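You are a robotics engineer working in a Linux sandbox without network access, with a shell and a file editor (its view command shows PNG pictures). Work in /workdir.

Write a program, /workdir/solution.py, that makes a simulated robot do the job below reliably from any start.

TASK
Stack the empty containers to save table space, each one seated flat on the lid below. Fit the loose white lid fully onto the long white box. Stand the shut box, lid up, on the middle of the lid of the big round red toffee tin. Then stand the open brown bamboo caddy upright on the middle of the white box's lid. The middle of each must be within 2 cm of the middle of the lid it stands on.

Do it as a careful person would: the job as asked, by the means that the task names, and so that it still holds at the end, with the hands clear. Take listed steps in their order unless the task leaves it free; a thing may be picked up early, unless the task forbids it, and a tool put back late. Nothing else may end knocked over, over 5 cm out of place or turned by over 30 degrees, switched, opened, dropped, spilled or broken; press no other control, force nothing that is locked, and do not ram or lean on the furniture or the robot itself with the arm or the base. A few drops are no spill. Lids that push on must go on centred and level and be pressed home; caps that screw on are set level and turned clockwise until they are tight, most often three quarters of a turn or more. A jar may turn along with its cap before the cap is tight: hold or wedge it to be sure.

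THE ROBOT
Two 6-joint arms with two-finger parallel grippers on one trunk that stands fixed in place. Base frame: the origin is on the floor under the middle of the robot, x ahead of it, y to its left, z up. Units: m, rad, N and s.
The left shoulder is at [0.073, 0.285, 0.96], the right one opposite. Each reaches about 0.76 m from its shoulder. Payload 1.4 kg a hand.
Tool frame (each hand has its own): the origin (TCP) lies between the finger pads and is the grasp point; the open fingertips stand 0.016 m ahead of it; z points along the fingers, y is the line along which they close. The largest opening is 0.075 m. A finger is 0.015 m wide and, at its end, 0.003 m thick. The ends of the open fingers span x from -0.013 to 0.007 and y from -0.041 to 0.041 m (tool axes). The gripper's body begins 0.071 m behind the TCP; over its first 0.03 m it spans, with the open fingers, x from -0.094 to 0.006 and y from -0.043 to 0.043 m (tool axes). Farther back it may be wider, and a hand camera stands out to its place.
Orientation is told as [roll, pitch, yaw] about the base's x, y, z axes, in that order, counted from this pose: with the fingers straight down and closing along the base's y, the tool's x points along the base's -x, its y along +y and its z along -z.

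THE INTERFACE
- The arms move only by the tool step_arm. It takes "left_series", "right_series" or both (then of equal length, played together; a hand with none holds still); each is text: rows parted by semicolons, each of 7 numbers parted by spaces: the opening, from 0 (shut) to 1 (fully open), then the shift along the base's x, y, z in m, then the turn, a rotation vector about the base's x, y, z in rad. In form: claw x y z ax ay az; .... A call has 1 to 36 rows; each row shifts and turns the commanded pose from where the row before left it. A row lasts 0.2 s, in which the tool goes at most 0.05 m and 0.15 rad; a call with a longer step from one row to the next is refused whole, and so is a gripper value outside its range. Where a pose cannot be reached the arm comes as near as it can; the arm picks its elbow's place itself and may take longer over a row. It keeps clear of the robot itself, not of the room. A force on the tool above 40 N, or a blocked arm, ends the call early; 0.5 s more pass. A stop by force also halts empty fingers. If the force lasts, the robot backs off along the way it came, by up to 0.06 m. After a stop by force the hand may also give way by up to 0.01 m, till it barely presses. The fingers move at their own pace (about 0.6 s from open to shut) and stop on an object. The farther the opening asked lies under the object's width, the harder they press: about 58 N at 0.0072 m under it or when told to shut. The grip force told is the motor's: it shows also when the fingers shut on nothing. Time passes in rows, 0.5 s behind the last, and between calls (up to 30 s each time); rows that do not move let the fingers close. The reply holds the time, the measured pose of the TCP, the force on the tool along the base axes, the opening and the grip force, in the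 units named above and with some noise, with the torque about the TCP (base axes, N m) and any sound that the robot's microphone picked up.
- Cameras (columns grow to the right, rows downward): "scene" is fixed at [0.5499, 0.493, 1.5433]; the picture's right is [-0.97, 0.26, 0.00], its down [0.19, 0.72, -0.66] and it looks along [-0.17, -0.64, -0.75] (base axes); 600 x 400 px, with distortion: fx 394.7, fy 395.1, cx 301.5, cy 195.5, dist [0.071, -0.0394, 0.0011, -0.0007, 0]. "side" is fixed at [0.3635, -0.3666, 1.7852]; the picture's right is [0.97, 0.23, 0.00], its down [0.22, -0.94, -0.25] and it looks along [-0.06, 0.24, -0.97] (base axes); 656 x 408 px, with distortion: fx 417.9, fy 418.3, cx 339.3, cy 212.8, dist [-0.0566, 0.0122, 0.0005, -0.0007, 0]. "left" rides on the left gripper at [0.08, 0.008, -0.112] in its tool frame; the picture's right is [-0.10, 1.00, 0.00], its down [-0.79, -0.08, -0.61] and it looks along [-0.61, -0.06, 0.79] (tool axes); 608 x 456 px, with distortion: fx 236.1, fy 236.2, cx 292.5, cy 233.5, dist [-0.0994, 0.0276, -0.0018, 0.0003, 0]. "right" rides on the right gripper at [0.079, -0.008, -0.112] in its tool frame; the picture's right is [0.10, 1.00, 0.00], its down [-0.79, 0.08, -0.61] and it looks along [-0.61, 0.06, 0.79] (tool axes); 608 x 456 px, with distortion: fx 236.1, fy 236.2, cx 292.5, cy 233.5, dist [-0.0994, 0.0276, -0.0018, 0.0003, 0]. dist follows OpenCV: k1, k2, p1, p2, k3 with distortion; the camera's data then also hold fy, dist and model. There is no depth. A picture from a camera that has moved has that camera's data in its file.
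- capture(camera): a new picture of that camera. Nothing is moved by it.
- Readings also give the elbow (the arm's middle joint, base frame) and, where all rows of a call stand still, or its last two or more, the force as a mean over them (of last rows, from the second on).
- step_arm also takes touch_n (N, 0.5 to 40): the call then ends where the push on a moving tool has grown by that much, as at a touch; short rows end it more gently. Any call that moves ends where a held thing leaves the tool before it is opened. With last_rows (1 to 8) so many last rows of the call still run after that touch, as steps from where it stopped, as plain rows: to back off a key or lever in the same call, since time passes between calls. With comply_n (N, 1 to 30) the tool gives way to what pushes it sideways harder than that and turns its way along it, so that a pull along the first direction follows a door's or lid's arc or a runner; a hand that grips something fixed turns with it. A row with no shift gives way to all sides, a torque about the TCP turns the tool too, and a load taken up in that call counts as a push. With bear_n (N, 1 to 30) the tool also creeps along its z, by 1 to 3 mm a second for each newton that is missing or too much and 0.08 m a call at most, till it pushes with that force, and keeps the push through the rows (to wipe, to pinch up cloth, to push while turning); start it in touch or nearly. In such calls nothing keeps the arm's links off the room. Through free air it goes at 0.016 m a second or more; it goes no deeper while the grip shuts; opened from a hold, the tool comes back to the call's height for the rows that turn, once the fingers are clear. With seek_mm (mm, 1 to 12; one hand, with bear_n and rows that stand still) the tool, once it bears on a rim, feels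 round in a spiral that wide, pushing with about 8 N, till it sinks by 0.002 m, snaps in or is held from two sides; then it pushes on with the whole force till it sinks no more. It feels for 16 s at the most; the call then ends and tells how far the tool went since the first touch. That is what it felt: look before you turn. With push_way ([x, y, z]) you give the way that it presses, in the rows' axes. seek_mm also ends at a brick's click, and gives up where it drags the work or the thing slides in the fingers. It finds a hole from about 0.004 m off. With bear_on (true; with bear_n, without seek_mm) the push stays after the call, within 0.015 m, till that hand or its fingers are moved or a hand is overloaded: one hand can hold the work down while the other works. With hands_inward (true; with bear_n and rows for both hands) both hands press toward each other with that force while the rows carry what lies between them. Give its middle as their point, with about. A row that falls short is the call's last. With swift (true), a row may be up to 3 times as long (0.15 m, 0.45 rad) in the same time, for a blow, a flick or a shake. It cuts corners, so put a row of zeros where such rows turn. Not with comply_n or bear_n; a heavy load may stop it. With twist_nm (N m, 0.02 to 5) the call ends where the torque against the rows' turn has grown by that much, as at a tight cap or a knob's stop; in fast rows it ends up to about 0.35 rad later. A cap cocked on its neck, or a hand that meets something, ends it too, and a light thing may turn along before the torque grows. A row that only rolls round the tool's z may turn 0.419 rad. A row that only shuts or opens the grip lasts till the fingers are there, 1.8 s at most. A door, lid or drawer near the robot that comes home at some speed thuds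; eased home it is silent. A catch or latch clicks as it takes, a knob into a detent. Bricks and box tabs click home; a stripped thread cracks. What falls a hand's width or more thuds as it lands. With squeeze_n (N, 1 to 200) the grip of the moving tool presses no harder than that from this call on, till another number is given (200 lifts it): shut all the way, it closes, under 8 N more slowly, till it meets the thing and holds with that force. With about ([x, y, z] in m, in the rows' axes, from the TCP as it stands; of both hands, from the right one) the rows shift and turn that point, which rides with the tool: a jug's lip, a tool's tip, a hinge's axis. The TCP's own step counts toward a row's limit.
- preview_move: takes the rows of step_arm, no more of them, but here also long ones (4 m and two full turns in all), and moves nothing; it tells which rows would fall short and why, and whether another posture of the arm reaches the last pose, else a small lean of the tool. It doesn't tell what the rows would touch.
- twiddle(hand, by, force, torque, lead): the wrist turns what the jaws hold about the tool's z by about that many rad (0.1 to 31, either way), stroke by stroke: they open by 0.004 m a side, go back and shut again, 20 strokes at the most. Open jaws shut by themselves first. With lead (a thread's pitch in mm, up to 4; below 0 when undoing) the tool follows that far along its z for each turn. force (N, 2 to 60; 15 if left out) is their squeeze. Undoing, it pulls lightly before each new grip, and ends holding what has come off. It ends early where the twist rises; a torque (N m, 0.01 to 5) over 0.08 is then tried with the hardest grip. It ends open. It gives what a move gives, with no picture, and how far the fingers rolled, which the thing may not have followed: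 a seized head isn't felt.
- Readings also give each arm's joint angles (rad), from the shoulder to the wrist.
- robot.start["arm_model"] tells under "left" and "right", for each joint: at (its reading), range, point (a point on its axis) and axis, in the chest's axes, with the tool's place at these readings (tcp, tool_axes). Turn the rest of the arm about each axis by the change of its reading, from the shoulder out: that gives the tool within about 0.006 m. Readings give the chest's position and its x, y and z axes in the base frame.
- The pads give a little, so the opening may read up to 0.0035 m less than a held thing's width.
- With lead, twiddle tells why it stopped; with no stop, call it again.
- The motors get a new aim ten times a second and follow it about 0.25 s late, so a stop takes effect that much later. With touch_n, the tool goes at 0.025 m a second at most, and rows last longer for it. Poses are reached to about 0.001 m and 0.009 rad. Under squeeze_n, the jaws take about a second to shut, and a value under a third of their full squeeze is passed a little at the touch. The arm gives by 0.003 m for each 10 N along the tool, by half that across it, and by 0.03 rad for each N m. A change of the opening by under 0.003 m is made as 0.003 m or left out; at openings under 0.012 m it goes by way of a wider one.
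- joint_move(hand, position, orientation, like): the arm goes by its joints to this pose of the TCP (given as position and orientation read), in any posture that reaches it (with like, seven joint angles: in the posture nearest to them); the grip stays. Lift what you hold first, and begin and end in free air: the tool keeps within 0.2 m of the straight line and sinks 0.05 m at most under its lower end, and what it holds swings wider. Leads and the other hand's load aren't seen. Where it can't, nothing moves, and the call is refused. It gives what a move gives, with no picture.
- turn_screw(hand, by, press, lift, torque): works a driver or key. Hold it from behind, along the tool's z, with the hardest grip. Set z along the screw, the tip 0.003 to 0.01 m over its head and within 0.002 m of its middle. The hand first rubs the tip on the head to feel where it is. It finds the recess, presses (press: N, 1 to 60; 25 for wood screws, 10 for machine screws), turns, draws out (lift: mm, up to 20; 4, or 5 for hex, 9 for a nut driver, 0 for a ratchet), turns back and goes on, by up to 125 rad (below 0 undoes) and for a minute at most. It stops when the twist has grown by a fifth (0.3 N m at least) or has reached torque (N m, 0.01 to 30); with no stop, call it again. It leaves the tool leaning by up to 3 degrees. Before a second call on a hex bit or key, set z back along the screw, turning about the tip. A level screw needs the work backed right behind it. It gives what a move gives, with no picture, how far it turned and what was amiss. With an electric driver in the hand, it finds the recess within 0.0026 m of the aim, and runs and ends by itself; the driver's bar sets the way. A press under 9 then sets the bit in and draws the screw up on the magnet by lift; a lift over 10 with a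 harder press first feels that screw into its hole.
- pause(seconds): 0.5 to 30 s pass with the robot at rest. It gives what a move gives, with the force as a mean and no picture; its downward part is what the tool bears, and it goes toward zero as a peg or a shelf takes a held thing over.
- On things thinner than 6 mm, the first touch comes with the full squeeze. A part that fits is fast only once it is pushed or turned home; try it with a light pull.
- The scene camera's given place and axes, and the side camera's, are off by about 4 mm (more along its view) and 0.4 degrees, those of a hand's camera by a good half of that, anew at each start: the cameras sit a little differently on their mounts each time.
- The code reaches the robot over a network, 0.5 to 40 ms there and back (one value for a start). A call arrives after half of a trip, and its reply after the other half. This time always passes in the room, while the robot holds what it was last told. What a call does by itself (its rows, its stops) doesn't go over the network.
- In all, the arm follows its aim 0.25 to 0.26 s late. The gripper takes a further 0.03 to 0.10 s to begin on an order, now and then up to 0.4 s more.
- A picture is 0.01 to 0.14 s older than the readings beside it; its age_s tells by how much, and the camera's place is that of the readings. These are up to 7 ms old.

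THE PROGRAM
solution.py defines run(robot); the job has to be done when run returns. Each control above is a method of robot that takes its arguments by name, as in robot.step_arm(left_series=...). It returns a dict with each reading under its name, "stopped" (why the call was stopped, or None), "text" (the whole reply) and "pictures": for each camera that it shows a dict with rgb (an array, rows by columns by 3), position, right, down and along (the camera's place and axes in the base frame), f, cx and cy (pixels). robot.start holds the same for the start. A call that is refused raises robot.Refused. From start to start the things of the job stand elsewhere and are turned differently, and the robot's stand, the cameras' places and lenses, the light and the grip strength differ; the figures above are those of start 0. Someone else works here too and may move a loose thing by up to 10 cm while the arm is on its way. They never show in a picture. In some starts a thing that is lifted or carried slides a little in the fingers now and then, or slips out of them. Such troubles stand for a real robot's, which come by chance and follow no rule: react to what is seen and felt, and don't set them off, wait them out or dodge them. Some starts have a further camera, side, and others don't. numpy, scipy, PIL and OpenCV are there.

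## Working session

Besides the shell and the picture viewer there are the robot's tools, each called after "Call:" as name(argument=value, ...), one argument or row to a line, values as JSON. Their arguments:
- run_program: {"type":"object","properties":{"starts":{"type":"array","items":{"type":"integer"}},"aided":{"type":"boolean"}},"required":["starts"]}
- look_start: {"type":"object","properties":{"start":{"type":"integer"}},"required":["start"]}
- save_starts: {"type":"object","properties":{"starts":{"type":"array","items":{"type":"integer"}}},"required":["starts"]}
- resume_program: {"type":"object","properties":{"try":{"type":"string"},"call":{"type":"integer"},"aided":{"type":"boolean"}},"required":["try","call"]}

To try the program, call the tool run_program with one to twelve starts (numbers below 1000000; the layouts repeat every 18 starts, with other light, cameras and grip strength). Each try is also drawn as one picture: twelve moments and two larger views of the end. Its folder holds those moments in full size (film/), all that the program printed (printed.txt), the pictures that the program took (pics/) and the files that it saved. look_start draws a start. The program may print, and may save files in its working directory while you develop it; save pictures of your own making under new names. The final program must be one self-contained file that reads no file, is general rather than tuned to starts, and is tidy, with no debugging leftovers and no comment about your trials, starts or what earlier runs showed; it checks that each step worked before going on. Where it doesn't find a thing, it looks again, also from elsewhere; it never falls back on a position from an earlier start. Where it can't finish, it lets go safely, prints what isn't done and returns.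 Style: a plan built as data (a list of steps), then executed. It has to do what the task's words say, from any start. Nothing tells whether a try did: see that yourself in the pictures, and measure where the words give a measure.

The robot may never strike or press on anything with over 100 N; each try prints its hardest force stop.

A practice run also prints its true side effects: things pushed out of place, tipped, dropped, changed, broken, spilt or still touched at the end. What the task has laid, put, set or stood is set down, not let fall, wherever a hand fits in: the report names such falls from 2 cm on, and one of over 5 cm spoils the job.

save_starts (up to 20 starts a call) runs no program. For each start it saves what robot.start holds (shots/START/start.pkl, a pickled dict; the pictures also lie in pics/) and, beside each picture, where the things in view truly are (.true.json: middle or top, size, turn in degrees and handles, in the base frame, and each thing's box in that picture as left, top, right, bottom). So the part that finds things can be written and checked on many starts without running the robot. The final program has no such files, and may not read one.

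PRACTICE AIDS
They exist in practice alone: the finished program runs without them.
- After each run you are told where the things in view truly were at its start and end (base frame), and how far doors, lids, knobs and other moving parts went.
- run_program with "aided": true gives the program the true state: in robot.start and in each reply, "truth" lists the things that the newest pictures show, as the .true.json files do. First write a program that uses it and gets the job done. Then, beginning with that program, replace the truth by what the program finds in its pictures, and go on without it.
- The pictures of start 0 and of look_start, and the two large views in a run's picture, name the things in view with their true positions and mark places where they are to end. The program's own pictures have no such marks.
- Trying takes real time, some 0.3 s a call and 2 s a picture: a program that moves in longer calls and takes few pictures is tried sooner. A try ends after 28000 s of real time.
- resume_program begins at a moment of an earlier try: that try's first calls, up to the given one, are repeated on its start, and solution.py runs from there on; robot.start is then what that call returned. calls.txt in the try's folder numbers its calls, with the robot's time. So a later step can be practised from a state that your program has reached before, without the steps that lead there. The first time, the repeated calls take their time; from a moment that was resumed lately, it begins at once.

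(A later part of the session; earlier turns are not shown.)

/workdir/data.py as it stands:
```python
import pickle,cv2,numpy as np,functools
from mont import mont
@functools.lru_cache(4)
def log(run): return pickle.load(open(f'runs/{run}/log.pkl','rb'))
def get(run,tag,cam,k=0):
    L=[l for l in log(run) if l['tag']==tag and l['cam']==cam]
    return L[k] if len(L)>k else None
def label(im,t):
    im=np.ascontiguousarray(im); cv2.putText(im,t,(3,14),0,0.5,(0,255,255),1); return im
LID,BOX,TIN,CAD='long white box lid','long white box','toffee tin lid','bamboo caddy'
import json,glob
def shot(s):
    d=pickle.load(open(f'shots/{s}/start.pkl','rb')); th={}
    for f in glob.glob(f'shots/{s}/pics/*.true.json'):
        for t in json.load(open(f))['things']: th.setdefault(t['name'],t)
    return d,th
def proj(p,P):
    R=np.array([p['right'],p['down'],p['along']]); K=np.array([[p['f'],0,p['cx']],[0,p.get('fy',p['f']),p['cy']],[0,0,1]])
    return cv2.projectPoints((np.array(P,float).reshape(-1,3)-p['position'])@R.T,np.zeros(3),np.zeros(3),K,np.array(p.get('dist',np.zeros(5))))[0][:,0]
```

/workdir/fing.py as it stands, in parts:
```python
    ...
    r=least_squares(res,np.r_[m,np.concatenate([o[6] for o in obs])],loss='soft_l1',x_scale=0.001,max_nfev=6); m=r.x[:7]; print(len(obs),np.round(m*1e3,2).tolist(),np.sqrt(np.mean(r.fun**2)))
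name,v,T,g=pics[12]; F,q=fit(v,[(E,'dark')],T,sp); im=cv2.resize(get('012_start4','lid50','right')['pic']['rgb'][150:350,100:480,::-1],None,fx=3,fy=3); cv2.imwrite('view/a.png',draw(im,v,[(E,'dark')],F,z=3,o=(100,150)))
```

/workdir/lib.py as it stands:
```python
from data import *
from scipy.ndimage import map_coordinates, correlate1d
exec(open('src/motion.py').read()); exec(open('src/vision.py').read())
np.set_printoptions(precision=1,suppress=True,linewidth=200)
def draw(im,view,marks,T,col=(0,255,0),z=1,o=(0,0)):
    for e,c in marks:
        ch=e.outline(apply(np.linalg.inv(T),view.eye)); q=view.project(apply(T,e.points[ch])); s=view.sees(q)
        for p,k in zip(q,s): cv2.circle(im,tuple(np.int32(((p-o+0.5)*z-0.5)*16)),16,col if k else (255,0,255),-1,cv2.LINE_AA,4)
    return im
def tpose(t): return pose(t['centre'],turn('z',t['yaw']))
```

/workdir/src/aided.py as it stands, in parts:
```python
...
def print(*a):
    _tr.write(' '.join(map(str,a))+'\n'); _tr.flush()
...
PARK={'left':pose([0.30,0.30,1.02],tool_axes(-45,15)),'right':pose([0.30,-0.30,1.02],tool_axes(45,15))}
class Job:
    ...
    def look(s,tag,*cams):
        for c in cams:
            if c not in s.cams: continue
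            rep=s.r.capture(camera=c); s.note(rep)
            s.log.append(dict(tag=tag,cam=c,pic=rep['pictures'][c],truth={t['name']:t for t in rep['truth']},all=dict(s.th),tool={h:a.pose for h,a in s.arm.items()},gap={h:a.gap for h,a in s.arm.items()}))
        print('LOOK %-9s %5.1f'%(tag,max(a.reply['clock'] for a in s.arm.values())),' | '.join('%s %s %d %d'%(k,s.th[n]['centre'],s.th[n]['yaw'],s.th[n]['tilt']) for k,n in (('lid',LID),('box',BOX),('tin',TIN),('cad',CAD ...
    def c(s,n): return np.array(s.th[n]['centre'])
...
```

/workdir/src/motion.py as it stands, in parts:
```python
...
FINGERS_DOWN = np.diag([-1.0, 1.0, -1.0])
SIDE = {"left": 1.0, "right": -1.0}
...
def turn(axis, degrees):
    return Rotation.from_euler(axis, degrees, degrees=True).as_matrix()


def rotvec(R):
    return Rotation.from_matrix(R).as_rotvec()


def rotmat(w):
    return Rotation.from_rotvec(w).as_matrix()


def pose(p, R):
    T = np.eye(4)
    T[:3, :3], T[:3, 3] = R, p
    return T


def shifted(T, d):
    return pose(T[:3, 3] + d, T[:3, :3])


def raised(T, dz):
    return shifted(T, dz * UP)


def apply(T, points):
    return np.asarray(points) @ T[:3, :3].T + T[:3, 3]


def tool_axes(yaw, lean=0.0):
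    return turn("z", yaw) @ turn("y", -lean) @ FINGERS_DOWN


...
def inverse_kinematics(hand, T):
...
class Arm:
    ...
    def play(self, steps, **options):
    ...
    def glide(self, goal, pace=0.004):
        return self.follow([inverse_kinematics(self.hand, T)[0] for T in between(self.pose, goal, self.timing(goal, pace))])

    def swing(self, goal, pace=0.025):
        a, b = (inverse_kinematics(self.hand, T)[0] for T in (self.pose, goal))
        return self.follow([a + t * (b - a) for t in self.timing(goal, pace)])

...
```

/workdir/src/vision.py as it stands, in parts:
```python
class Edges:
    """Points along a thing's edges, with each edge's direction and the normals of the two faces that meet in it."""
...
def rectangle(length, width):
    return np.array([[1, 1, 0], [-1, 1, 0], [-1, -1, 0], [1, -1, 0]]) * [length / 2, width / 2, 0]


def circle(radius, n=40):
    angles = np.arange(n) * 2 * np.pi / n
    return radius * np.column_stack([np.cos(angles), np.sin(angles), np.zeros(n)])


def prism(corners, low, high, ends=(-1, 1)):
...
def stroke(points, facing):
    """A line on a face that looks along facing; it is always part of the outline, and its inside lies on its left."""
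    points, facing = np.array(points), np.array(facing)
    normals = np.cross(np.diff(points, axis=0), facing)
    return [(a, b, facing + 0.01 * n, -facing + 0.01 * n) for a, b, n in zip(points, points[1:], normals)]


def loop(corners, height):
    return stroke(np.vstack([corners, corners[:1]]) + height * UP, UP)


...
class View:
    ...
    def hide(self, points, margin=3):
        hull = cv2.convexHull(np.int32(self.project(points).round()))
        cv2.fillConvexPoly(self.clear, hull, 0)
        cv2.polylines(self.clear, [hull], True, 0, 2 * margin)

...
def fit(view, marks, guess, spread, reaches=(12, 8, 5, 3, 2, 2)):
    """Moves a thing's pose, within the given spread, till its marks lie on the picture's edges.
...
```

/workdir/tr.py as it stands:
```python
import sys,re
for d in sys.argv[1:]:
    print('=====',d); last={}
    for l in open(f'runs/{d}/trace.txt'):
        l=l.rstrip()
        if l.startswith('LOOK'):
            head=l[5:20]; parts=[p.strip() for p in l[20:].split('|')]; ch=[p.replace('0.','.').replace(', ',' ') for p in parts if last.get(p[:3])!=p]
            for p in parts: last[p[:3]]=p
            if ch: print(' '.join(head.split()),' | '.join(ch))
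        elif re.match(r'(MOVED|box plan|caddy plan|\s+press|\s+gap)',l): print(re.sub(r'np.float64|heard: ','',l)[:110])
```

```bash
cd /workdir && cat >> src/vision.py <<'EOF'


FINGER_BACK = np.array([[0.0061, 0.0217, -0.0448], [0.0061, 0.0075, -0.0104], [0.0061, 0.0031, 0.0152], [0.0061, 0.0006, 0.0152]])
FINGER_FACE = np.array([[0.0061, 0.0006, 0.0152], [-0.007, 0.0006, 0.0152], [-0.0396, 0.0006, -0.0308]])
FINGER_ROOT = np.array([[0.007, 0.026, -0.06], [-0.055, 0.0, -0.06], [-0.055, 0.026, -0.06], [0.007, 0.0, -0.06]])
PALM = np.array([[x, y, z] for x in (0.008, -0.09) for y in (-0.06, 0.06) for z in (-0.061, -0.13)])


def finger(points, gap, side):
    return (points + [0, gap / 2, 0]) * [1, side, 1]


def finger_edges(gap):
    lines = [(finger(line, gap, side)[::side], np.multiply(facing, [1, side, 1]))
             for side in (1, -1) for line, facing in ((FINGER_BACK, [1, 0, 0]), (FINGER_FACE, [0, -1, 0]))]
    return Edges([segment for line in lines for segment in stroke(*line)], 0.003)


def hide_gripper(view, tool, gap):
    view.hide(apply(tool, PALM))
    for side in (1, -1):
        view.hide(apply(tool, finger(np.vstack([FINGER_BACK, FINGER_FACE, FINGER_ROOT]), gap, side)), 2)
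EOF
cat >> lib.py <<'EOF'
LIDM=[(Edges(prism(rectangle(.134,.066),-.009,.009)),'card'),(Edges(loop(rectangle(.0465,.0278),.009),.004),'ink')]
BOXM=[(Edges(prism(rectangle(.130,.062),-.026,.026)),'card')]
@functools.lru_cache(50)
def mount(run,cam):
    best=None
    for l in log(run):
        if l['cam']==cam and l['gap'][cam]>0.07 and l['tag'] in('survey','lid50','boxed','end'):
            v=View(l['pic']); T=l['tool'][cam]; F,q=fit(v,[(finger_edges(l['gap'][cam]),'dark')],T,[.002]*3+[.004]*3,(10,7,5,3,2,2))
            if best is None or q[0][1]>best[0]: best=(q[0][1],np.linalg.inv(F)@v.frame)
    return best[1]
def view(run,l):
    v=View(l['pic']); c=l['cam']
    if c in SIDE: v.frame=l['tool'][c]@mount(run,c); hide_gripper(v,l['tool'][c],l['gap'][c])
    return v
RUNS=['009_start1','012_start2','012_start3','012_start4','012_start5','012_start6','012_start7']
EOF
cat > an1.py <<'EOF'
from lib import *
for run in RUNS:
    print(run); H=None
    for l in log(run):
        if l['cam']!='right': continue
        T=l['tool']['right']; q=np.degrees(inverse_kinematics('right',T)[0]); t=l['all'][LID]
        if l['tag'] in ('survey','lid140','lid50','lidon','pressed'):
            v=view(run,l); F,k=fit(v,LIDM[:1],tpose(t),[.02,.02,.01,.03,.03,.1],(25,18,12,8)); F,k=fit(v,LIDM[1:] if l['tag'] in('lidon','pressed') else LIDM,F,[.02,.02,.01,.03,.03,.1],(8,5,3,2,2))
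            print('  %-8s'%l['tag'],'app-true',(F[:3,3]-t['centre'])*1e3,np.degrees(rotvec(F[:3,:3]@tpose(t)[:3,:3].T)),'q',q.round().astype(int),[(a,round(b)) for a,b in k])
        if l['tag'] in ('lidgrip','lidup20','lidheld','beside','hover','hook','level') and l['gap']['right']>0.05:
            v=view(run,l); G=T@(pose([0,0,.009],FINGERS_DOWN) if H is None else H)
            F,k=fit(v,LIDM,G,[.005,.005,.005,.03,.03,.05],(8,5,3,2,2)); H=np.linalg.inv(T)@F
            print('  %-8s'%l['tag'],'app-true',(F[:3,3]-t['centre'])*1e3,'in tool',H[:3,3]*1e3,np.degrees(rotvec(H[:3,:3]@FINGERS_DOWN)),'q',q.round().astype(int))
        if l['tag']=='box130' or (l['tag']=='lidheld' and l['gap']['right']<0.05): break
EOF
python an1.py
```

```text
009_start1
  survey   app-true [ 2.5 -5.4  4.2] [-2.  -1.2  1.8] q [  0  -9 103  76  11 -44] [(88, 80), (38, 11)]
  lid140   app-true [4.6 4.1 4.4] [-1.2 -0.4  2.8] q [ 28  19  99  62   0 -62] [(88, 88), (38, 31)]
  lid50    app-true [3.  5.1 1.5] [-1.  -0.1  2.7] q [ 28  26 109  44   0 -62] [(88, 88), (38, 36)]
  lidgrip  app-true [ 1.6  6.1 -0.7] in tool [-5.1  0.1  8.6] [ 0.6  0.2 -2.2] q [ 28  34 113  33   0 -62]
  lidup20  app-true [ 2.   4.8 -0.9] in tool [-5.1  0.1  9.3] [ 0.9  0.5 -2.2] q [ 28  31 112  38   0 -62]
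  lidheld  app-true [ 1.7  5.5 -0.8] in tool [-5.   0.   9.3] [ 1.2  0.6 -2.3] q [ 28  24 107  49   0 -62]
  beside   app-true [2.9 1.5 0.7] in tool [-4.8 -0.2  7.3] [ 2.3  0.2 -2.4] q [ 14  29  96  55   0 -77]
  hover    app-true [2.8 2.2 2. ] in tool [-5.1 -0.1  7.7] [ 1.9 -0.3 -2. ] q [ 10  30  98  38   4 -80]
  hook     app-true [3.1 2.2 3.5] in tool [-4.7  0.1  7. ] [ 0.9  0.5 -2.3] q [ 10  32 101  32   4 -80]
  level    app-true [2.6 1.3 1.7] in tool [-4.6  0.   6.7] [ 0.9  0.  -2.2] q [ 13  50  71  59   0 -78]
  lidon    app-true [3.7 1.6 2.4] [-0.6  0.   3. ] q [ 12  47  62  71   0 -78] [(38, 32)]
  pressed  app-true [3.8 3.2 2.2] [-0.6 -0.   3.2] q [ 13  46  64  71   0 -78] [(38, 30)]
012_start2
  survey   app-true [-17.1   8.3   0.7] [ 0.4  1.4 -4.8] q [  0  -9 103  76  11 -44] [(88, 87), (38, 23)]
  lid140   app-true [-13.3  -5.    0.1] [-0.2  1.5 -4.3] q [ 20  15 104  61   0 -70] [(88, 88), (38, 38)]
  lid50    app-true [-8.6 -7.2 -0.5] [ 0.2  1.8 -4.6] q [ 20  23 115  42   0 -70] [(88, 87), (38, 38)]
012_start3
  survey   app-true [-1.6 -1.5 -1. ] [-0.  -0.1 -1.6] q [  0 -10 103  76  10 -44] [(88, 87), (38, 13)]
  lid140   app-true [-3.  -2.1  3.3] [-0.4  0.4 -1.2] q [ 34  25  91  64   0 -56] [(88, 88), (38, 37)]
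  lid50    app-true [-2.6 -1.1  1.7] [-0.6  0.9 -1.1] q [ 35  31 102  46   0 -56] [(88, 88), (38, 38)]
  lidgrip  app-true [-2.2 -1.   0.6] in tool [1.3 0.2 7.1] [ 0.6 -0.1  1.2] q [ 35  38 105  37   0 -55]
  lidup20  app-true [-1.7 -1.7  0.4] in tool [1.3 0.2 7.1] [ 0.8 -0.3  1.2] q [ 34  36 104  41   0 -55]
  lidheld  app-true [-1.1 -2.5  1.6] in tool [1.5 0.1 7. ] [ 1.5 -0.3  1.2] q [ 35  29 100  52   0 -55]
  beside   app-true [-1.2 -3.1  0.6] in tool [ 1.6 -0.   6.7] [1.9 0.2 1. ] q [ 20  26 101  53   0 -71]
  hover    app-true [ 0.1 -1.6 -2. ] in tool [1.2 0.1 7.1] [ 1.3 -0.3  1.4] q [ 15  27 103  35   3 -75]
  hook     app-true [-0.7 -1.6 -1.3] in tool [1.2 0.1 7. ] [ 1.3 -0.5  1.4] q [ 15  29 105  31   3 -75]
  level    app-true [-1.  -3.1  0.3] in tool [1.8 0.2 6. ] [-0.1 -0.1  1. ] q [ 17  46  79  56   0 -74]
  lidon    app-true [-1.9 -2.2  1.5] [-0.4  0.3 -1. ] q [ 17  42  72  67   0 -74] [(38, 38)]
  pressed  app-true [-2.  -2.3  1.1] [-0.4  0.2 -1.2] q [ 17  43  71  68   0 -74] [(38, 38)]
012_start4
  survey   app-true [ 3.1 -3.   7. ] [ 0.3 -0.8 -2.7] q [  0 -10 103  76  11 -44] [(88, 88), (38, 16)]
  lid140   app-true [0.9 1.7 3.8] [ 0.  -0.  -2.4] q [ 18  25  91  64   0 -72] [(88, 88), (38, 37)]
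  lid50    app-true [-1.2  1.7  1.6] [ 0.2 -0.3 -2.4] q [ 18  32 102  47   0 -73] [(88, 88), (38, 38)]
  lidgrip  app-true [-3.1  1.3 -0.8] in tool [-1.1  0.1 10.2] [ 1.2 -0.4  2.1] q [ 18  38 105  37   0 -72]
  lidup20  app-true [-3.2  1.9 -0.9] in tool [-1.1  0.1 10.3] [ 1.5 -0.7  2.1] q [ 18  35 105  40   0 -72]
  lidheld  app-true [-2.9  1.4 -0.1] in tool [-1.   0.1 10.1] [ 1.8 -1.   2.2] q [ 18  29 100  51   0 -72]
  beside   app-true [-2.  -4.5  1.1] in tool [-1.5 -0.3  9.1] [ 2.5 -0.6  0.3] q [  1  39  79  62   0 -90]
  hover    app-true [-0.3 -4.5  2. ] in tool [-1.5 -0.2  9.4] [ 2.5 -0.2  0.3] q [ -3  42  76  47   8 -92]
  hook     app-true [-0.4 -3.6  3.6] in tool [-1.2 -0.2  8.4] [1.8 0.4 0.1] q [ -3  44  80  42   7 -92]
  level    app-true [-1.9 -5.1  2.5] in tool [-1.  -0.2  7.9] [ 1.3 -0.1  0.3] q [  1  66  41  74   0 -90]
  lidon    app-true [ 0.1 -1.5  3.1] [-0.6 -0.1 -2.4] q [  1  65  31  85   0 -90] [(38, 38)]
  pressed  app-true [ 1.6 -2.1  3.5] [-0.8 -0.2 -2.5] q [  1  64  31  84   1 -90] [(38, 38)]
012_start5
  survey   app-true [ 11.1 -14.3   2.3] [-1.4 -1.  -1.7] q [  0 -10 103  75  11 -44] [(88, 88), (38, 10)]
  lid140   app-true [7.5 1.3 5.6] [-0.7 -0.5 -1.3] q [ 28  19  99  62   0 -62] [(88, 87), (38, 31)]
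  lid50    app-true [2.  3.4 4. ] [-1.2 -1.6 -1.3] q [ 28  27 109  44   0 -62] [(88, 87), (38, 37)]
  lidgrip  app-true [-0.3  3.4  1.8] in tool [-4.   0.1  8.8] [1.3 0.7 1.3] q [ 28  33 114  33   0 -62]
  lidup20  app-true [-0.7  2.9  2.1] in tool [-3.9 -0.   9.6] [2.4 1.5 1.6] q [ 28  30 113  36   0 -62]
  lidheld  app-true [-0.8  3.3  2.4] in tool [-3.9  0.   9.7] [2.5 2.2 1.7] q [ 28  24 108  48   0 -63]
  beside   app-true [-0.8 -4.4  2.6] in tool [-3.9 -0.3  8.4] [4.1 1.4 1.3] q [ -1  23 103  53   0 -93]
  hover    app-true [-0.1 -4.5  3.7] in tool [-3.9 -0.2  8.6] [4.3 1.7 1.4] q [ -6  27 102  38   8 -95]
  hook     app-true [-1.1 -3.5  3.4] in tool [-3.6 -0.2  7.7] [3.6 4.1 0.9] q [ -6  29 104  34   8 -95]
  level    app-true [-0.8 -2.4  2.5] in tool [-3.4 -0.2  7.1] [2.3 3.1 0.3] q [ -1  44  80  56   0 -92]
  lidon    app-true [ -2.3   3.  -10.4] [-0.3 -0.2 -1.8] q [ -1  41  73  71   0 -92] [(38, 25)]
  pressed  app-true [-2.  -0.1 -9. ] [-0.1 -0.2 -2.2] q [  0  39  73  72   1 -90] [(38, 27)]
012_start6
  survey   app-true [3.2 2.3 9. ] [-0.2 -1.1  0.9] q [  0  -9 103  76  11 -44] [(88, 88), (38, 18)]
  lid140   app-true [-2.3 12.1  2.6] [ 0.  -0.2  1.3] q [ 39  17 102  62   0 -51] [(88, 88), (38, 37)]
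  lid50    app-true [-2.6  8.8  2. ] [ 1.2 -0.1  1.3] q [ 40  25 113  42   0 -51] [(88, 88), (38, 38)]
  lidgrip  app-true [-2.9 -0.6 -1.1] in tool [-0.  -0.   9.5] [ 0.2 -0.7 -0.7] q [ 39  31 117  31   0 -51]
  lidup20  app-true [-2.2 -0.9 -0.9] in tool [-0.  -0.   9.8] [ 0.4 -1.  -0.7] q [ 39  28 116  35   0 -51]
  lidheld  app-true [-3.2 -1.1 -0.7] in tool [-0.  -0.1  9.8] [ 0.5 -1.4 -0.7] q [ 39  21 112  47   0 -51]
  beside   app-true [-0.1 -5.8 -1.7] in tool [ 1.1 -0.2  9.4] [ 1.  -1.4 -0.6] q [ 19  12 119  49   0 -72]
  hover    app-true [ 2.5 -7.6 -1.2] in tool [ 2.5 -0.1  9.5] [ 1.  -1.4 -0.5] q [ 13  13 122  29   4 -77]
  hook     app-true [ 1.6 -5.7  0.4] in tool [ 0.1 -0.3  8.5] [ 1.5 -1.1 -0.8] q [ 13  16 125  25   4 -77]
  level    app-true [ 0.9 -5.4  0.2] in tool [ 0.2 -0.2  6.8] [ 1.  -2.2 -0.6] q [ 15  32 102  45   0 -75]
  lidon    app-true [1.6 3.3 2.6] [ 0.4 -0.1  1.5] q [ 15  26  96  58   0 -76] [(38, 38)]
  pressed  app-true [1.  5.  1.8] [ 0.4 -0.1  1.5] q [ 16  27  95  58   1 -75] [(38, 38)]
012_start7
  survey   app-true [-1.9  8.9 17.3] [ 0.2 -0.1 -4.7] q [  0 -10 103  76  11 -44] [(88, 79), (38, 13)]
  lid140   app-true [-4.6  6.1  5.8] [-0.1  0.2 -3.4] q [ 20  15 104  61   0 -70] [(88, 78), (38, 18)]
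  lid50    app-true [-5.8  2.1  0.1] [ 2.1  1.3 -3.7] q [ 21  23 116  41   0 -70] [(88, 76), (38, 36)]
```

```bash
cd /workdir && python tr.py 012_start7 | cut -c1-150; python tr.py 012_start3 012_start6 | grep -vE "survey|lidup|lidgrip|beside|hover|hook" | cut -c1-130
```

```text
===== 012_start7
survey 5.7 lid [.37 -.23 .759] -90 0 | box [.449 -.323 .776] -90 0 | tin [.55 -.05 .82] -90 0 | cad [.353 .187 .818] -145 0
lidgrip 21.9 lid [.379 -.23 .759] -90 0
    gap 0.0  None
lidgrip 41.1 lid [.386 -.23 .759] -91 0
    gap 0.0  None
lidgrip 55.9 lid [.388 -.229 .759] -90 0 | box [.451 -.324 .776] -91 0
lidup20 58.0 lid [.388 -.229 .777] -90 0 | box [.451 -.324 .776] -92 0
lidheld 60.3 lid [.386 -.229 .832] -90 1
    gap 0.0655  None
beside 62.3 lid [.375 -.322 .851] -90 0
hover 64.2 lid [.441 -.328 .837] -90 15
    gap 0.0655  None
hook 68.6 lid [.441 -.328 .815] -90 15
level 77.0 lid [.46 -.317 .81] -90 1 | box [.458 -.318 .779] -90 7
seated 82.4 lid [.457 -.32 .796] -90 0 | box [.456 -.319 .776] -90 0
lidon 87.7 lid [.456 -.319 .796] -90 0
   press [ 0.4568 -0.3187  0.8165] [-4.4  0.3  7.1] snap None
pressed 104.9 lid [.457 -.32 .795] -90 0 | box [.457 -.32 .776] -90 0
box plan 30 27.03086025984298 [(0.5101538847519499), (0.2949116466997864)]
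boxgrip 116.5 lid [.457 -.32 .795] -87 0 | box [.457 -.32 .776] -87 0
boxup20 118.3 lid [.456 -.32 .81] -87 1 | box [.456 -.32 .792] -87 1
boxheld 121.3 lid [.455 -.32 .901] -87 0 | box [.455 -.32 .882] -87 0
    gap 0.0645 snap None
overtin 127.9 lid [.548 -.052 .906] -152 5 | box [.549 -.054 .887] -152 5
ontin 135.3 lid [.547 -.049 .877] -152 4 | box [.548 -.05 .858] -152 4
boxleft 141.0 lid [.548 -.051 .874] -152 0 | box [.548 -.051 .855] -152 0
caddy plan left 50 1 (0.094, (-51.089907699899115)) (0.1, (-35.72604072808312))
cadgrip 156.1 cad [.354 .187 .818] -145 0
cadup20 157.9 cad [.35 .188 .831] -144 1
cadheld 160.9 cad [.352 .185 .972] -143 3
    gap 0.0057  None
overbox 166.8 cad [.558 -.049 .968] -129 4
onbox 172.9 lid [.546 -.058 .874] -150 0 | box [.546 -.058 .855] -150 0 | cad [.549 -.06 .955] -128 6
released 175.0 cad [.562 -.065 .951] -125 0
===== 012_start3
lidheld 20.4 lid [.368 -.131 .833] -90 1
    gap 0.0648  None
    gap 0.0648  None
level 36.3 lid [.487 -.212 .808] -89 0 | box [.487 -.212 .776] -88 0
seated 40.9 lid [.489 -.214 .796] -89 0 | box [.488 -.214 .776] -89 0
lidon 47.3 lid [.488 -.214 .796] -89 0
pressed 65.5 lid [.49 -.214 .795] -89 0 | box [.49 -.214 .776] -89 0
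box plan 40 35.537677791974374 [(0.4246681078188058), (0.2365016287407895)]
boxgrip 78.3 lid [.489 -.214 .795] -89 0 | box [.489 -.214 .776] -89 0
boxup20 80.1 lid [.486 -.214 .809] -89 1 | box [.486 -.214 .791] -89 1
boxheld 82.4 lid [.486 -.214 .896] -89 1 | box [.486 -.214 .877] -89 1
    gap 0.0648 snap None
overtin 87.6 lid [.548 .05 .899] -144 1 | box [.548 .049 .88] -144 1
ontin 93.1 lid [.55 .051 .874] -144 1 | box [.55 .051 .855] -144 0
boxleft 98.7 lid [.551 .051 .874] -144 0 | box [.551 .051 .855] -144 0
caddy plan left 40 1 (0.1, (-6.599916981913867)) (0.1, (-26.890856322271826))
cadgrip 114.4 cad [.423 .258 .819] 167 2
cadup20 116.2 cad [.415 .259 .833] 167 2
cadheld 119.1 cad [.413 .259 .971] 167 3
    gap 0.0056  None
overbox 124.1 cad [.551 .055 .974] 147 1
onbox 127.3 cad [.551 .049 .952] 146 1
released 130.4 cad [.55 .046 .951] 144 0
===== 012_start6
lidheld 20.4 lid [.322 -.13 .832] -91 0
    gap 0.0648  None
    gap 0.0648  None
level 37.3 lid [.424 -.238 .807] -90 1 | box [.424 -.237 .776] -90 0
seated 42.1 lid [.423 -.239 .796] -90 1 | box [.422 -.239 .776] -90 0
lidon 47.3 lid [.423 -.239 .796] -90 0 | box [.423 -.239 .776] -90 0
   press [ 0.4235 -0.2384  0.8176] [-1.8 -1.1  7.5] snap None
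pressed 64.5 lid [.424 -.239 .795] -90 0 | box [.424 -.239 .776] -90 0
box plan 35 38.50065372034543 [(0.6046431754824594), (0.39607553367410286)]
boxgrip 78.9 lid [.421 -.239 .795] -90 0 | box [.421 -.239 .776] -90 0
boxup20 80.7 lid [.418 -.24 .808] -90 0 | box [.418 -.24 .79] -90 0
boxheld 83.1 lid [.416 -.241 .891] -90 0 | box [.416 -.241 .873] -90 0
    gap 0.0648 snap None
overtin 89.0 lid [.504 .043 .897] -142 4 | box [.504 .042 .879] -142 4
ontin 94.6 lid [.504 .046 .876] -142 3 | box [.504 .045 .857] -142 3 | tin [.501 .052 .82] -90 0
boxleft 100.8 lid [.506 .045 .874] -142 0 | box [.506 .045 .855] -142 0
caddy plan left 35 1 (0.1, (-1.7669187236402697)) (0.1, (-29.758714174392697))
cadgrip 116.9 cad [.448 .286 .82] -99 2
cadup20 118.7 cad [.438 .285 .827] -99 3
cadheld 121.7 cad [.44 .285 .967] -99 3
    gap 0.0056  None
overbox 126.8 cad [.508 .046 .981] -127 2
onbox 132.5 cad [.503 .04 .953] -127 2
released 136.3 cad [.504 .036 .951] -126 0
```

```bash
cd /workdir && cat > src/e9.py <<'EOF'

def run(robot):
    j=Job(robot); a=j.arm['right']; a.swing(PARK['right']); j.look('survey','right')
    T=pose(np.r_[j.c(LID)[:2],0.83]+[0,-0.01,0],tool_axes(90)); a.swing(raised(T,0.06)); a.glide(T,0.01)
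    for name,ax in (('y',[0,1,0]),('x',[1,0,0]),('z',[0,0,1])):
        for d in (20,16,12,8,0,-20,-16,-12,-8,0):
            a.glide(shifted(T,np.array(ax)*d*1e-3)); j.look(f'{name}{d}','right')
    for name in 'xyz':
        for d in (8,4,0,-8,-4,0):
            a.glide(pose(T[:3,3],turn(name,d)@T[:3,:3])); j.look(f'r{name}{d}','right')
    pickle.dump(j.log,open('log.pkl','wb'))
EOF
cat src/motion.py src/aided.py src/e9.py > solution.py
```

```text
(no output)
```

Call:
run_program(
  starts=[5],
  aided=true,
)

```text
start 5: the program ran to its end; ended at 68 s after 100 calls; force stops 0; side effects: none; picture: runs/013_start5/film.png
truly, at the start (base frame, m): long white box middle [0.494, -0.354, 0.776], turned -90.0 degrees; toffee tin lid middle [0.55, 0.0, 0.82], turned -90.0 degrees; bamboo caddy middle [0.531, 0.211, 0.818], turned -15.0 degrees; long white box lid middle [0.37, -0.18, 0.759], turned -90.0 degrees; toffee tin middle [0.55, 0.0, 0.788], turned -90.0 degrees
truly, at the end (base frame, m): long white box middle [0.494, -0.354, 0.776], turned -90.0 degrees; toffee tin lid middle [0.55, 0.0, 0.82], turned -90.0 degrees; bamboo caddy middle [0.531, 0.211, 0.818], turned -15.0 degrees; long white box lid middle [0.37, -0.18, 0.759], turned -90.0 degrees; toffee tin middle [0.55, 0.0, 0.788], turned -90.0 degrees; postal scale tare button middle [0.594, -0.435, 0.769], slid to -0.0 (shut 0.0, open 0.002); postal scale middle [0.68, -0.38, 0.759], turned -90.0 degrees; pen middle [0.615, -0.525, 0.755], turned -30.0 degrees; small chain bell middle [0.776, -0.031, 0.756], turned to -0.2 degrees (shut 0.0, open 360.0); tiny chain bell middle [0.725, 0.067, 0.756], turned to 0.0 degrees (shut 0.0, open 360.0)
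truly, parts that move: postal scale tare button slides from 0 (shut) to 2 (open) mm: -0 at the start, -0 to -0 on the way, -0 at the end; small chain bell turns from 0 (shut) to 360 (open) degrees: -0.2 at the start, -0.2 to -0.2 on the way, -0.2 at the end; tiny chain bell turns from 0 (shut) to 360 (open) degrees: 0 at the start, 0 to 0 on the way, 0 at the end; small chain bell clapper turns from -26 (shut) to 26 (open) degrees: 0 at the start, 0 to 0 on the way, 0 at the end
```

```bash
cd /workdir && cat > an2.py <<'EOF'
from lib import *
run='013_start5'; F=None
for l in log(run)[1:]:
    T=l['tool']['right']; q=np.degrees(inverse_kinematics('right',T)[0]); t=l['all'][LID]; v=view(run,l)
    F,k=fit(v,LIDM[:1],tpose(t),[.02,.02,.01,.03,.03,.1],(25,18,12,8)); F,k=fit(v,LIDM,F,[.02,.02,.02,.05,.05,.1],(8,5,3,2,2))
    print('%-5s'%l['tag'],'tool',(T[:3,3]-[.37,-.19,.83])*1e3,'app-true',(F[:3,3]-t['centre'])*1e3,np.degrees(rotvec(F[:3,:3]@tpose(t)[:3,:3].T)),'q',q)
EOF
python an2.py
```

```text
y20   tool [-3.6 18.8 -3.1] app-true [1.9 3.5 4.3] [-1.1 -2.1 -1.1] q [ 29.4  26.6 108.   46.1   0.1 -60.7]
y16   tool [ 0.  17.2 -1.3] app-true [3.1 1.7 5.1] [-1.2 -2.  -1.4] q [ 29.   26.3 107.9  46.   -0.  -61.4]
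y12   tool [ 3.6 14.5  1.8] app-true [3.2 1.7 4.7] [-0.9 -1.8 -1.5] q [ 28.3  25.6 108.1  45.5   0.  -62. ]
y8    tool [-1.3  6.8  0.5] app-true [3.2 0.9 4.7] [-1.3 -2.1 -1.4] q [ 27.5  24.9 109.6  45.5   0.  -62.8]
y0    tool [ 1.1 -0.5  0.4] app-true [3.8 0.8 4.8] [-1.5 -2.3 -1.4] q [ 26.3  24.3 110.4  44.9  -0.1 -63.9]
y-20  tool [  0.5 -19.9   0.4] app-true [ 4.1 -0.   4.7] [-1.7 -2.4 -1.4] q [ 23.4  22.8 112.7  44.2  -0.  -66.8]
y-16  tool [ -1.7 -17.7  -0.4] app-true [2.8 1.5 4.3] [-1.9 -2.2 -1.1] q [ 23.8  22.9 112.7  44.3   0.1 -65.9]
y-12  tool [ -0.2 -12.8  -0.3] app-true [3.  1.1 4.1] [-1.7 -2.  -1.2] q [ 24.5  23.7 111.6  44.8  -0.1 -65.3]
y-8   tool [-1.  -6.  -0.4] app-true [2.5 2.  4.1] [-1.7 -2.2 -1.2] q [ 25.5  24.2 110.9  45.2   0.2 -64.4]
y0    tool [ 0.2 -0.4 -0.2] app-true [2.4 2.3 4.3] [-1.6 -2.  -1.2] q [ 26.4  24.9 109.8  45.6  -0.1 -63.5]
x20   tool [20.   1.3  0.2] app-true [3.3 0.6 3.2] [-1.4 -1.8 -1.3] q [ 25.3  28.2 104.6  47.4  -0.2 -65.1]
x16   tool [18.   0.2 -0.5] app-true [4.  1.3 3.9] [-1.4 -2.  -1.4] q [ 25.1  27.7 105.5  46.8   0.1 -64.9]
x12   tool [13.  -0.5  1.1] app-true [3.3 2.5 4.3] [-1.4 -2.1 -1.1] q [ 25.4  26.3 107.2  46.    0.  -64.3]
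x8    tool [ 9.4 -0.1  1.2] app-true [3.3 2.6 4.2] [-1.5 -2.1 -1.1] q [ 25.8  25.9 107.9  46.   -0.1 -64. ]
x0    tool [-0.5  1.1  0.8] app-true [3.3 2.7 5. ] [-1.5 -2.  -1.1] q [ 26.6  24.3 110.4  45.   -0.  -63.2]
x-20  tool [-20.5   1.3   0.7] app-true [2.6 2.4 5.9] [-1.6 -2.2 -1.1] q [ 28.1  21.2 115.   43.8   0.2 -61.7]
x-16  tool [-19.   -1.7   0.2] app-true [3.  0.5 5.1] [-1.7 -2.8 -1.2] q [ 27.9  21.7 114.5  44.2  -0.5 -62.1]
x-12  tool [-11.6  -0.3  -0.8] app-true [3.1 0.9 4.6] [-1.3 -2.5 -1.4] q [ 27.2  22.9 112.9  44.5   0.1 -63.2]
x-8   tool [-8.7 -0.6 -0.8] app-true [2.9 0.4 4.6] [-1.8 -2.5 -1.5] q [ 27.1  23.4 112.1  44.7  -0.2 -62.9]
x0    tool [-0.9 -0.2 -0.4] app-true [3.  0.4 4. ] [-1.4 -2.3 -1.4] q [ 26.4  24.6 110.2  45.4   0.1 -63.6]
z20   tool [ 0.6 -1.1 19.4] app-true [4.5 0.3 5.1] [-1.2 -1.4 -1.3] q [ 26.2  22.6 108.   49.5   0.1 -63.9]
z16   tool [ 3.7  1.9 18.3] app-true [3.9 2.  4.4] [-1.4 -1.6 -1.3] q [ 26.4  22.7 108.1  48.3   0.  -63.7]
z12   tool [ 1.   0.2 11.6] app-true [3.8 1.7 4.6] [-1.7 -2.3 -1.2] q [ 26.4  23.4 108.9  47.4  -0.1 -63.4]
z8    tool [ 0.5 -0.1  7.1] app-true [3.7 1.9 4.4] [-1.3 -2.3 -1.1] q [ 26.4  23.8 109.4  46.7  -0.2 -63.7]
z0    tool [ 0.7  0.2 -0.4] app-true [3.2 1.8 3.9] [-1.6 -2.  -1.2] q [ 26.4  24.6 110.2  45.   -0.  -63.6]
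z-20  tool [  0.4   0.3 -20.1] app-true [2.1 2.5 3.6] [-1.3 -2.1 -1.2] q [ 26.4  26.9 111.9  41.    0.1 -63.6]
z-16  tool [ -2.7  -1.3 -17.3] app-true [2.2 1.9 4.8] [-1.7 -2.6 -1.2] q [ 26.4  26.7 111.6  42.4   0.1 -63.4]
z-12  tool [ -0.2  -1.2 -11. ] app-true [2.6 1.9 4.9] [-1.6 -2.6 -1.3] q [ 26.5  25.8 111.3  43.   -0.4 -63.6]
z-8   tool [-0.3 -0.6 -7.2] app-true [2.6 1.8 4.4] [-1.3 -2.3 -1.4] q [ 26.3  25.3 111.   43.7   0.1 -63.8]
z0    tool [ 0.4 -0.2  2.3] app-true [3.1 1.8 5.1] [-1.6 -2.2 -1.2] q [ 26.4  24.3 109.9  45.6  -0.2 -63.4]
rx8   tool [3.3 0.7 2.2] app-true [3.9 0.1 4.4] [-1.4 -1.8 -1.5] q [ 22.6  21.4 113.1  41.8   7.6 -67.1]
rx4   tool [-1.7 -1.9 -0.8] app-true [2.6 1.4 3.4] [-1.8 -2.  -1.2] q [ 24.5  23.  112.   43.7   3.6 -65.1]
rx0   tool [-1.1 -1.2  0.2] app-true [2.4 2.1 4.4] [-1.7 -1.9 -1.1] q [ 26.3  24.4 110.3  45.4   0.1 -63.5]
rx-8  tool [-0.1  0.  -0.1] app-true [2.1 3.5 4.5] [-1.4 -2.  -0.9] q [ 29.8  28.5 106.3  49.2  -7.2 -59.9]
rx-4  tool [1.1 2.8 0.4] app-true [3.8 1.9 5.1] [-1.2 -2.  -1.4] q [ 28.6  26.4 108.2  46.9  -3.8 -61.7]
rx0   tool [ 2.6  0.9 -0.2] app-true [3.8 1.2 4.7] [-1.3 -2.2 -1.5] q [ 26.2  24.8 109.7  45.1   0.4 -63.9]
ry8   tool [-2.2 -1.7 -0.4] app-true [ 1.9 -0.3  2.4] [-1.6 -1.7 -0.9] q [ 24.7  30.3 102.1  55.2   3.3 -65.6]
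ry4   tool [2.8 0.1 0.4] app-true [2.7 1.4 4.2] [-1.8 -2.  -0.9] q [ 25.3  27.8 105.2  50.4   1.9 -64.6]
ry0   tool [ 0.  -0.2  0.4] app-true [3.4 2.4 4.8] [-1.8 -2.1 -1.1] q [ 26.5  24.5 110.2  45.2  -0.2 -63.4]
ry-8  tool [ 0.1 -0.2  0. ] app-true [3.6 3.4 6.7] [-1.2 -2.9 -1.5] q [ 28.4  19.3 118.5  35.   -4.2 -61.6]
ry-4  tool [-2.5 -0.9 -0.6] app-true [3.2 1.3 4.9] [-1.4 -2.2 -1.6] q [ 27.4  21.6 115.   40.1  -1.9 -62.8]
ry0   tool [-0.2 -0.2 -0.3] app-true [3.  0.7 4.2] [-1.5 -1.9 -1.3] q [ 26.3  24.7 110.   45.5   0.2 -63.7]
rz8   tool [2.9 0.2 1.2] app-true [3.5 2.4 4.8] [-1.3 -1.8 -1. ] q [ 26.8  23.6 111.4  44.6  -0.3 -71.2]
rz4   tool [-2.6 -1.7 -1.1] app-true [3.1 0.4 4.2] [-1.5 -2.1 -1.4] q [ 26.5  24.2 111.1  45.4   0.2 -67.3]
rz0   tool [ 0.7  0.1 -0.6] app-true [4.1 0.8 4. ] [-1.6 -2.4 -1.4] q [ 26.4  24.8 110.   45.1  -0.2 -63.4]
rz-8  tool [-1.6 -0.3 -0.5] app-true [3.1 1.1 4.3] [-1.7 -2.5 -1.3] q [ 25.9  25.9 108.3  46.5   0.2 -56. ]
rz-4  tool [ 1.5 -0.4  0.4] app-true [3.2 2.7 4.5] [-1.6 -2.8 -1.1] q [ 26.1  25.1 109.3  45.3  -0.3 -59.7]
rz0   tool [ 1.3  1.1 -0.2] app-true [3.5 2.2 4.8] [-1.5 -2.1 -1.2] q [ 26.5  24.7 110.   45.    0.1 -63.7]
```

```bash
cd /workdir && cat > src/e10.py <<'EOF'

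def run(robot):
    j=Job(robot); a=j.arm['right']; a.swing(PARK['right']); rng=np.random.default_rng(1); rec=[]
    for T in (pose([0.42,-0.25,0.88],tool_axes(90)),pose([0.52,-0.1,0.95],tool_axes(30,35))):
        a.swing(T); C=a.pose.copy(); goal=np.zeros(6)
        for k in range(70):
            s=[0.02,0.008,0.003][rng.integers(3)]
            d=np.r_[rng.normal(size=3)*s,rng.normal(size=3)*s*3]-goal*(0.6 if s>0.01 else 0.1); 
            if k%10==9: d*=0
            goal+=d; n=int(max(np.linalg.norm(d[:3]),0.2*np.linalg.norm(d[3:]))/0.005)+1
            a.play([d/n]*n); C=pose(C[:3,3]+d[:3],rotmat(d[3:])@C[:3,:3])
            rec.append((k,C,a.pose,np.array(a.reply['right_joint angles']),a.reply['clock'],n))
    pickle.dump(rec,open('rec.pkl','wb'))
EOF
cat src/motion.py src/aided.py src/e10.py > solution.py
```

```text
(no output)
```

Call:
run_program(
  starts=[5,1],
  aided=true,
)

```text
start 5: the program ran to its end; ended at 190 s after 143 calls; force stops 0; side effects: none; picture: runs/014_start5/film.png
truly, at the start (base frame, m): long white box middle [0.494, -0.354, 0.776], turned -90.0 degrees; toffee tin lid middle [0.55, 0.0, 0.82], turned -90.0 degrees; bamboo caddy middle [0.531, 0.211, 0.818], turned -15.0 degrees; long white box lid middle [0.37, -0.18, 0.759], turned -90.0 degrees; toffee tin middle [0.55, 0.0, 0.788], turned -90.0 degrees
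truly, at the end (base frame, m): long white box middle [0.494, -0.354, 0.776], turned -90.0 degrees; toffee tin lid middle [0.55, 0.0, 0.82], turned -90.0 degrees; bamboo caddy middle [0.531, 0.211, 0.818], turned -15.0 degrees; long white box lid middle [0.37, -0.18, 0.759], turned -90.0 degrees; toffee tin middle [0.55, 0.0, 0.788], turned -90.0 degrees; tiny chain bell middle [0.725, 0.067, 0.756], turned to 0.0 degrees (shut 0.0, open 360.0); small chain bell middle [0.776, -0.031, 0.756], turned to -0.2 degrees (shut 0.0, open 360.0); medium chain bell middle [0.85, -0.053, 0.757], turned to -1.3 degrees (shut 0.0, open 360.0); mini cow bell clip jaw middle [0.854, 0.051, 0.793], turned to -0.0 degrees (shut 0.0, open 32.0); mini cow bell clip jaw middle [0.872, 0.014, 0.793], turned to -0.0 degrees (shut 0.0, open 32.0); mini cow bell clip middle [0.859, 0.052, 0.787], turned to -0.6 degrees (shut -55.0, open 55.0); postal scale middle [0.68, -0.38, 0.759], turned -90.0 degrees; tiny string bell middle [0.713, 0.204, 0.761], turned to 0.1 degrees (shut 0.0, open 360.0); mini cow bell clip middle [0.877, 0.015, 0.787], turned to -0.6 degrees (shut -55.0, open 55.0); mini cow bell middle [0.857, 0.051, 0.762], turned -81.0 degrees; large chain bell middle [0.883, -0.076, 0.759], turned to 0.3 degrees (shut 0.0, open 360.0)
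truly, parts that move: postal scale tare button slides from 0 (shut) to 2 (open) mm: -0 at the start, -0 to -0 on the way, -0 at the end; small chain bell turns from 0 (shut) to 360 (open) degrees: -0.2 at the start, -0.2 to -0.2 on the way, -0.2 at the end; tiny chain bell turns from 0 (shut) to 360 (open) degrees: 0 at the start, 0 to 0 on the way, 0 at the end; medium chain bell turns from 0 (shut) to 360 (open) degrees: -1.3 at the start, -1.3 to -1.3 on the way, -1.3 at the end; mini cow bell clip jaw turns from 0 (shut) to 32 (open) degrees: -0 at the start, -0 to -0 on the way, -0 at the end; mini cow bell clip jaw turns from 0 (shut) to 32 (open) degrees: -0 at the start, -0 to -0 on the way, -0 at the end; mini cow bell clip turns from -55 (shut) to 55 (open) degrees: -0.6 at the start, -0.6 to -0.6 on the way, -0.6 at the end; mini cow bell clip turns from -55 (shut) to 55 (open) degrees: -0.6 at the start, -0.6 to -0.6 on the way, -0.6 at the end

start 1: the program ran to its end; ended at 189 s after 143 calls; force stops 0; side effects: none; picture: runs/014_start1/film.png
truly, at the start (base frame, m): long white box middle [0.503, -0.249, 0.776], turned -90.0 degrees; toffee tin lid middle [0.55, 0.0, 0.82], turned -90.0 degrees; bamboo caddy middle [0.512, 0.248, 0.818], turned 90.0 degrees; long white box lid middle [0.37, -0.18, 0.759], turned -90.0 degrees; toffee tin middle [0.55, 0.0, 0.788], turned -90.0 degrees; postal scale tare button middle [0.594, -0.435, 0.769], slid to -0.0 (shut 0.0, open 0.002); postal scale middle [0.68, -0.38, 0.759], turned -90.0 degrees
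truly, at the end (base frame, m): long white box middle [0.503, -0.249, 0.776], turned -90.0 degrees; toffee tin lid middle [0.55, 0.0, 0.82], turned -90.0 degrees; bamboo caddy middle [0.512, 0.248, 0.818], turned 90.0 degrees; long white box lid middle [0.37, -0.18, 0.759], turned -90.0 degrees; toffee tin middle [0.55, 0.0, 0.788], turned -90.0 degrees; tiny chain bell middle [0.725, 0.067, 0.756], turned to 0.0 degrees (shut 0.0, open 360.0); small chain bell middle [0.776, -0.031, 0.756], turned to -0.2 degrees (shut 0.0, open 360.0); medium chain bell middle [0.85, -0.053, 0.757], turned to -1.3 degrees (shut 0.0, open 360.0); mini cow bell clip jaw middle [0.854, 0.051, 0.793], turned to -0.0 degrees (shut 0.0, open 32.0); mini cow bell clip jaw middle [0.872, 0.014, 0.793], turned to -0.0 degrees (shut 0.0, open 32.0); tiny string bell middle [0.713, 0.204, 0.761], turned to 0.1 degrees (shut 0.0, open 360.0); postal scale middle [0.68, -0.38, 0.759], turned -90.0 degrees; mini cow bell clip middle [0.859, 0.052, 0.787], turned to -0.6 degrees (shut -55.0, open 55.0); mini cow bell middle [0.857, 0.051, 0.762], turned -81.0 degrees; large chain bell middle [0.883, -0.076, 0.759], turned to 0.3 degrees (shut 0.0, open 360.0); mini cow bell middle [0.875, 0.015, 0.762], turned -83.0 degrees
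truly, parts that move: postal scale tare button slides from 0 (shut) to 2 (open) mm: -0 at the start, -0 to -0 on the way, -0 at the end; small chain bell turns from 0 (shut) to 360 (open) degrees: -0.2 at the start, -0.2 to -0.2 on the way, -0.2 at the end; tiny chain bell turns from 0 (shut) to 360 (open) degrees: 0 at the start, 0 to 0 on the way, 0 at the end; medium chain bell turns from 0 (shut) to 360 (open) degrees: -1.3 at the start, -1.3 to -1.3 on the way, -1.3 at the end; mini cow bell clip jaw turns from 0 (shut) to 32 (open) degrees: -0 at the start, -0 to -0 on the way, -0 at the end; mini cow bell clip jaw turns from 0 (shut) to 32 (open) degrees: -0 at the start, -0 to -0 on the way, -0 at the end; tiny string bell turns from 0 (shut) to 360 (open) degrees: 0.1 at the start, 0.1 to 0.1 on the way, 0.1 at the end; large chain bell turns from 0 (shut) to 360 (open) degrees: 0.3 at the start, 0.3 to 0.3 on the way, 0.3 at the end
```

```bash
cd /workdir && cat > an3.py <<'EOF'
from lib import *
rows=[]
for run in ('014_start5','014_start1'):
    rec=pickle.load(open(f'runs/{run}/rec.pkl','rb'))
    for seg in (rec[:70],rec[70:]):
        qc=np.array([inverse_kinematics('right',r[1])[0] for r in seg]); qm=np.array([inverse_kinematics('right',r[2])[0] for r in seg])
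        lag=(qc-qm)*1e3; dq=np.diff(qm,axis=0,prepend=qm[:1])*1e3; dc=np.diff(qc,axis=0,prepend=qc[:1])*1e3
        tiles=[]
        for j in range(6):
            im=np.full((230,310,3),255,np.uint8); cv2.line(im,(0,115),(310,115),(200,200,200))
            for k in range(1,70):
                col=(0,0,255) if dq[k,j]>2 else (255,0,0) if dq[k,j]<-2 else (0,160,0)
                cv2.circle(im,(10+k*4,int(115-lag[k,j]*3.5)),2 if abs(dc[k,j])<25 else 3,col,-1)
            cv2.putText(im,f'{run} j{j+1}',(3,14),0,0.45,(0,0,0),1); cv2.rectangle(im,(0,0),(309,229),(0,0,0)); tiles.append(im)
        rows.append(np.hstack(tiles))
        up=dq>2; dn=dq<-2
        print(run,'half',np.array([(np.median(lag[up[:,j],j])-np.median(lag[dn[:,j],j]))/2 for j in range(6)]),'sd',np.array([(np.std(lag[up[:,j],j])+np.std(lag[dn[:,j],j]))/2 for j in range(6)]))
cv2.imwrite('view/a.png',np.vstack(rows))
EOF
python an3.py
```

```text
014_start5 half [ 3.3 11.8  6.5  2.9  4.   4. ] sd [2.2 5.5 5.7 4.3 2.6 3.2]
014_start5 half [ 2.7 12.7  6.6  5.2  3.3  4. ] sd [ 2.  22.9 39.6 22.8  4.6  3.2]
014_start1 half [ 3.5 11.3  7.3  4.6  4.9  4.5] sd [2.5 4.2 5.8 4.2 2.6 3.4]
014_start1 half [ 2.5 14.2  2.4  4.8  3.1  3.8] sd [ 2.6 18.3 36.8 24.2  5.   3.6]
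```

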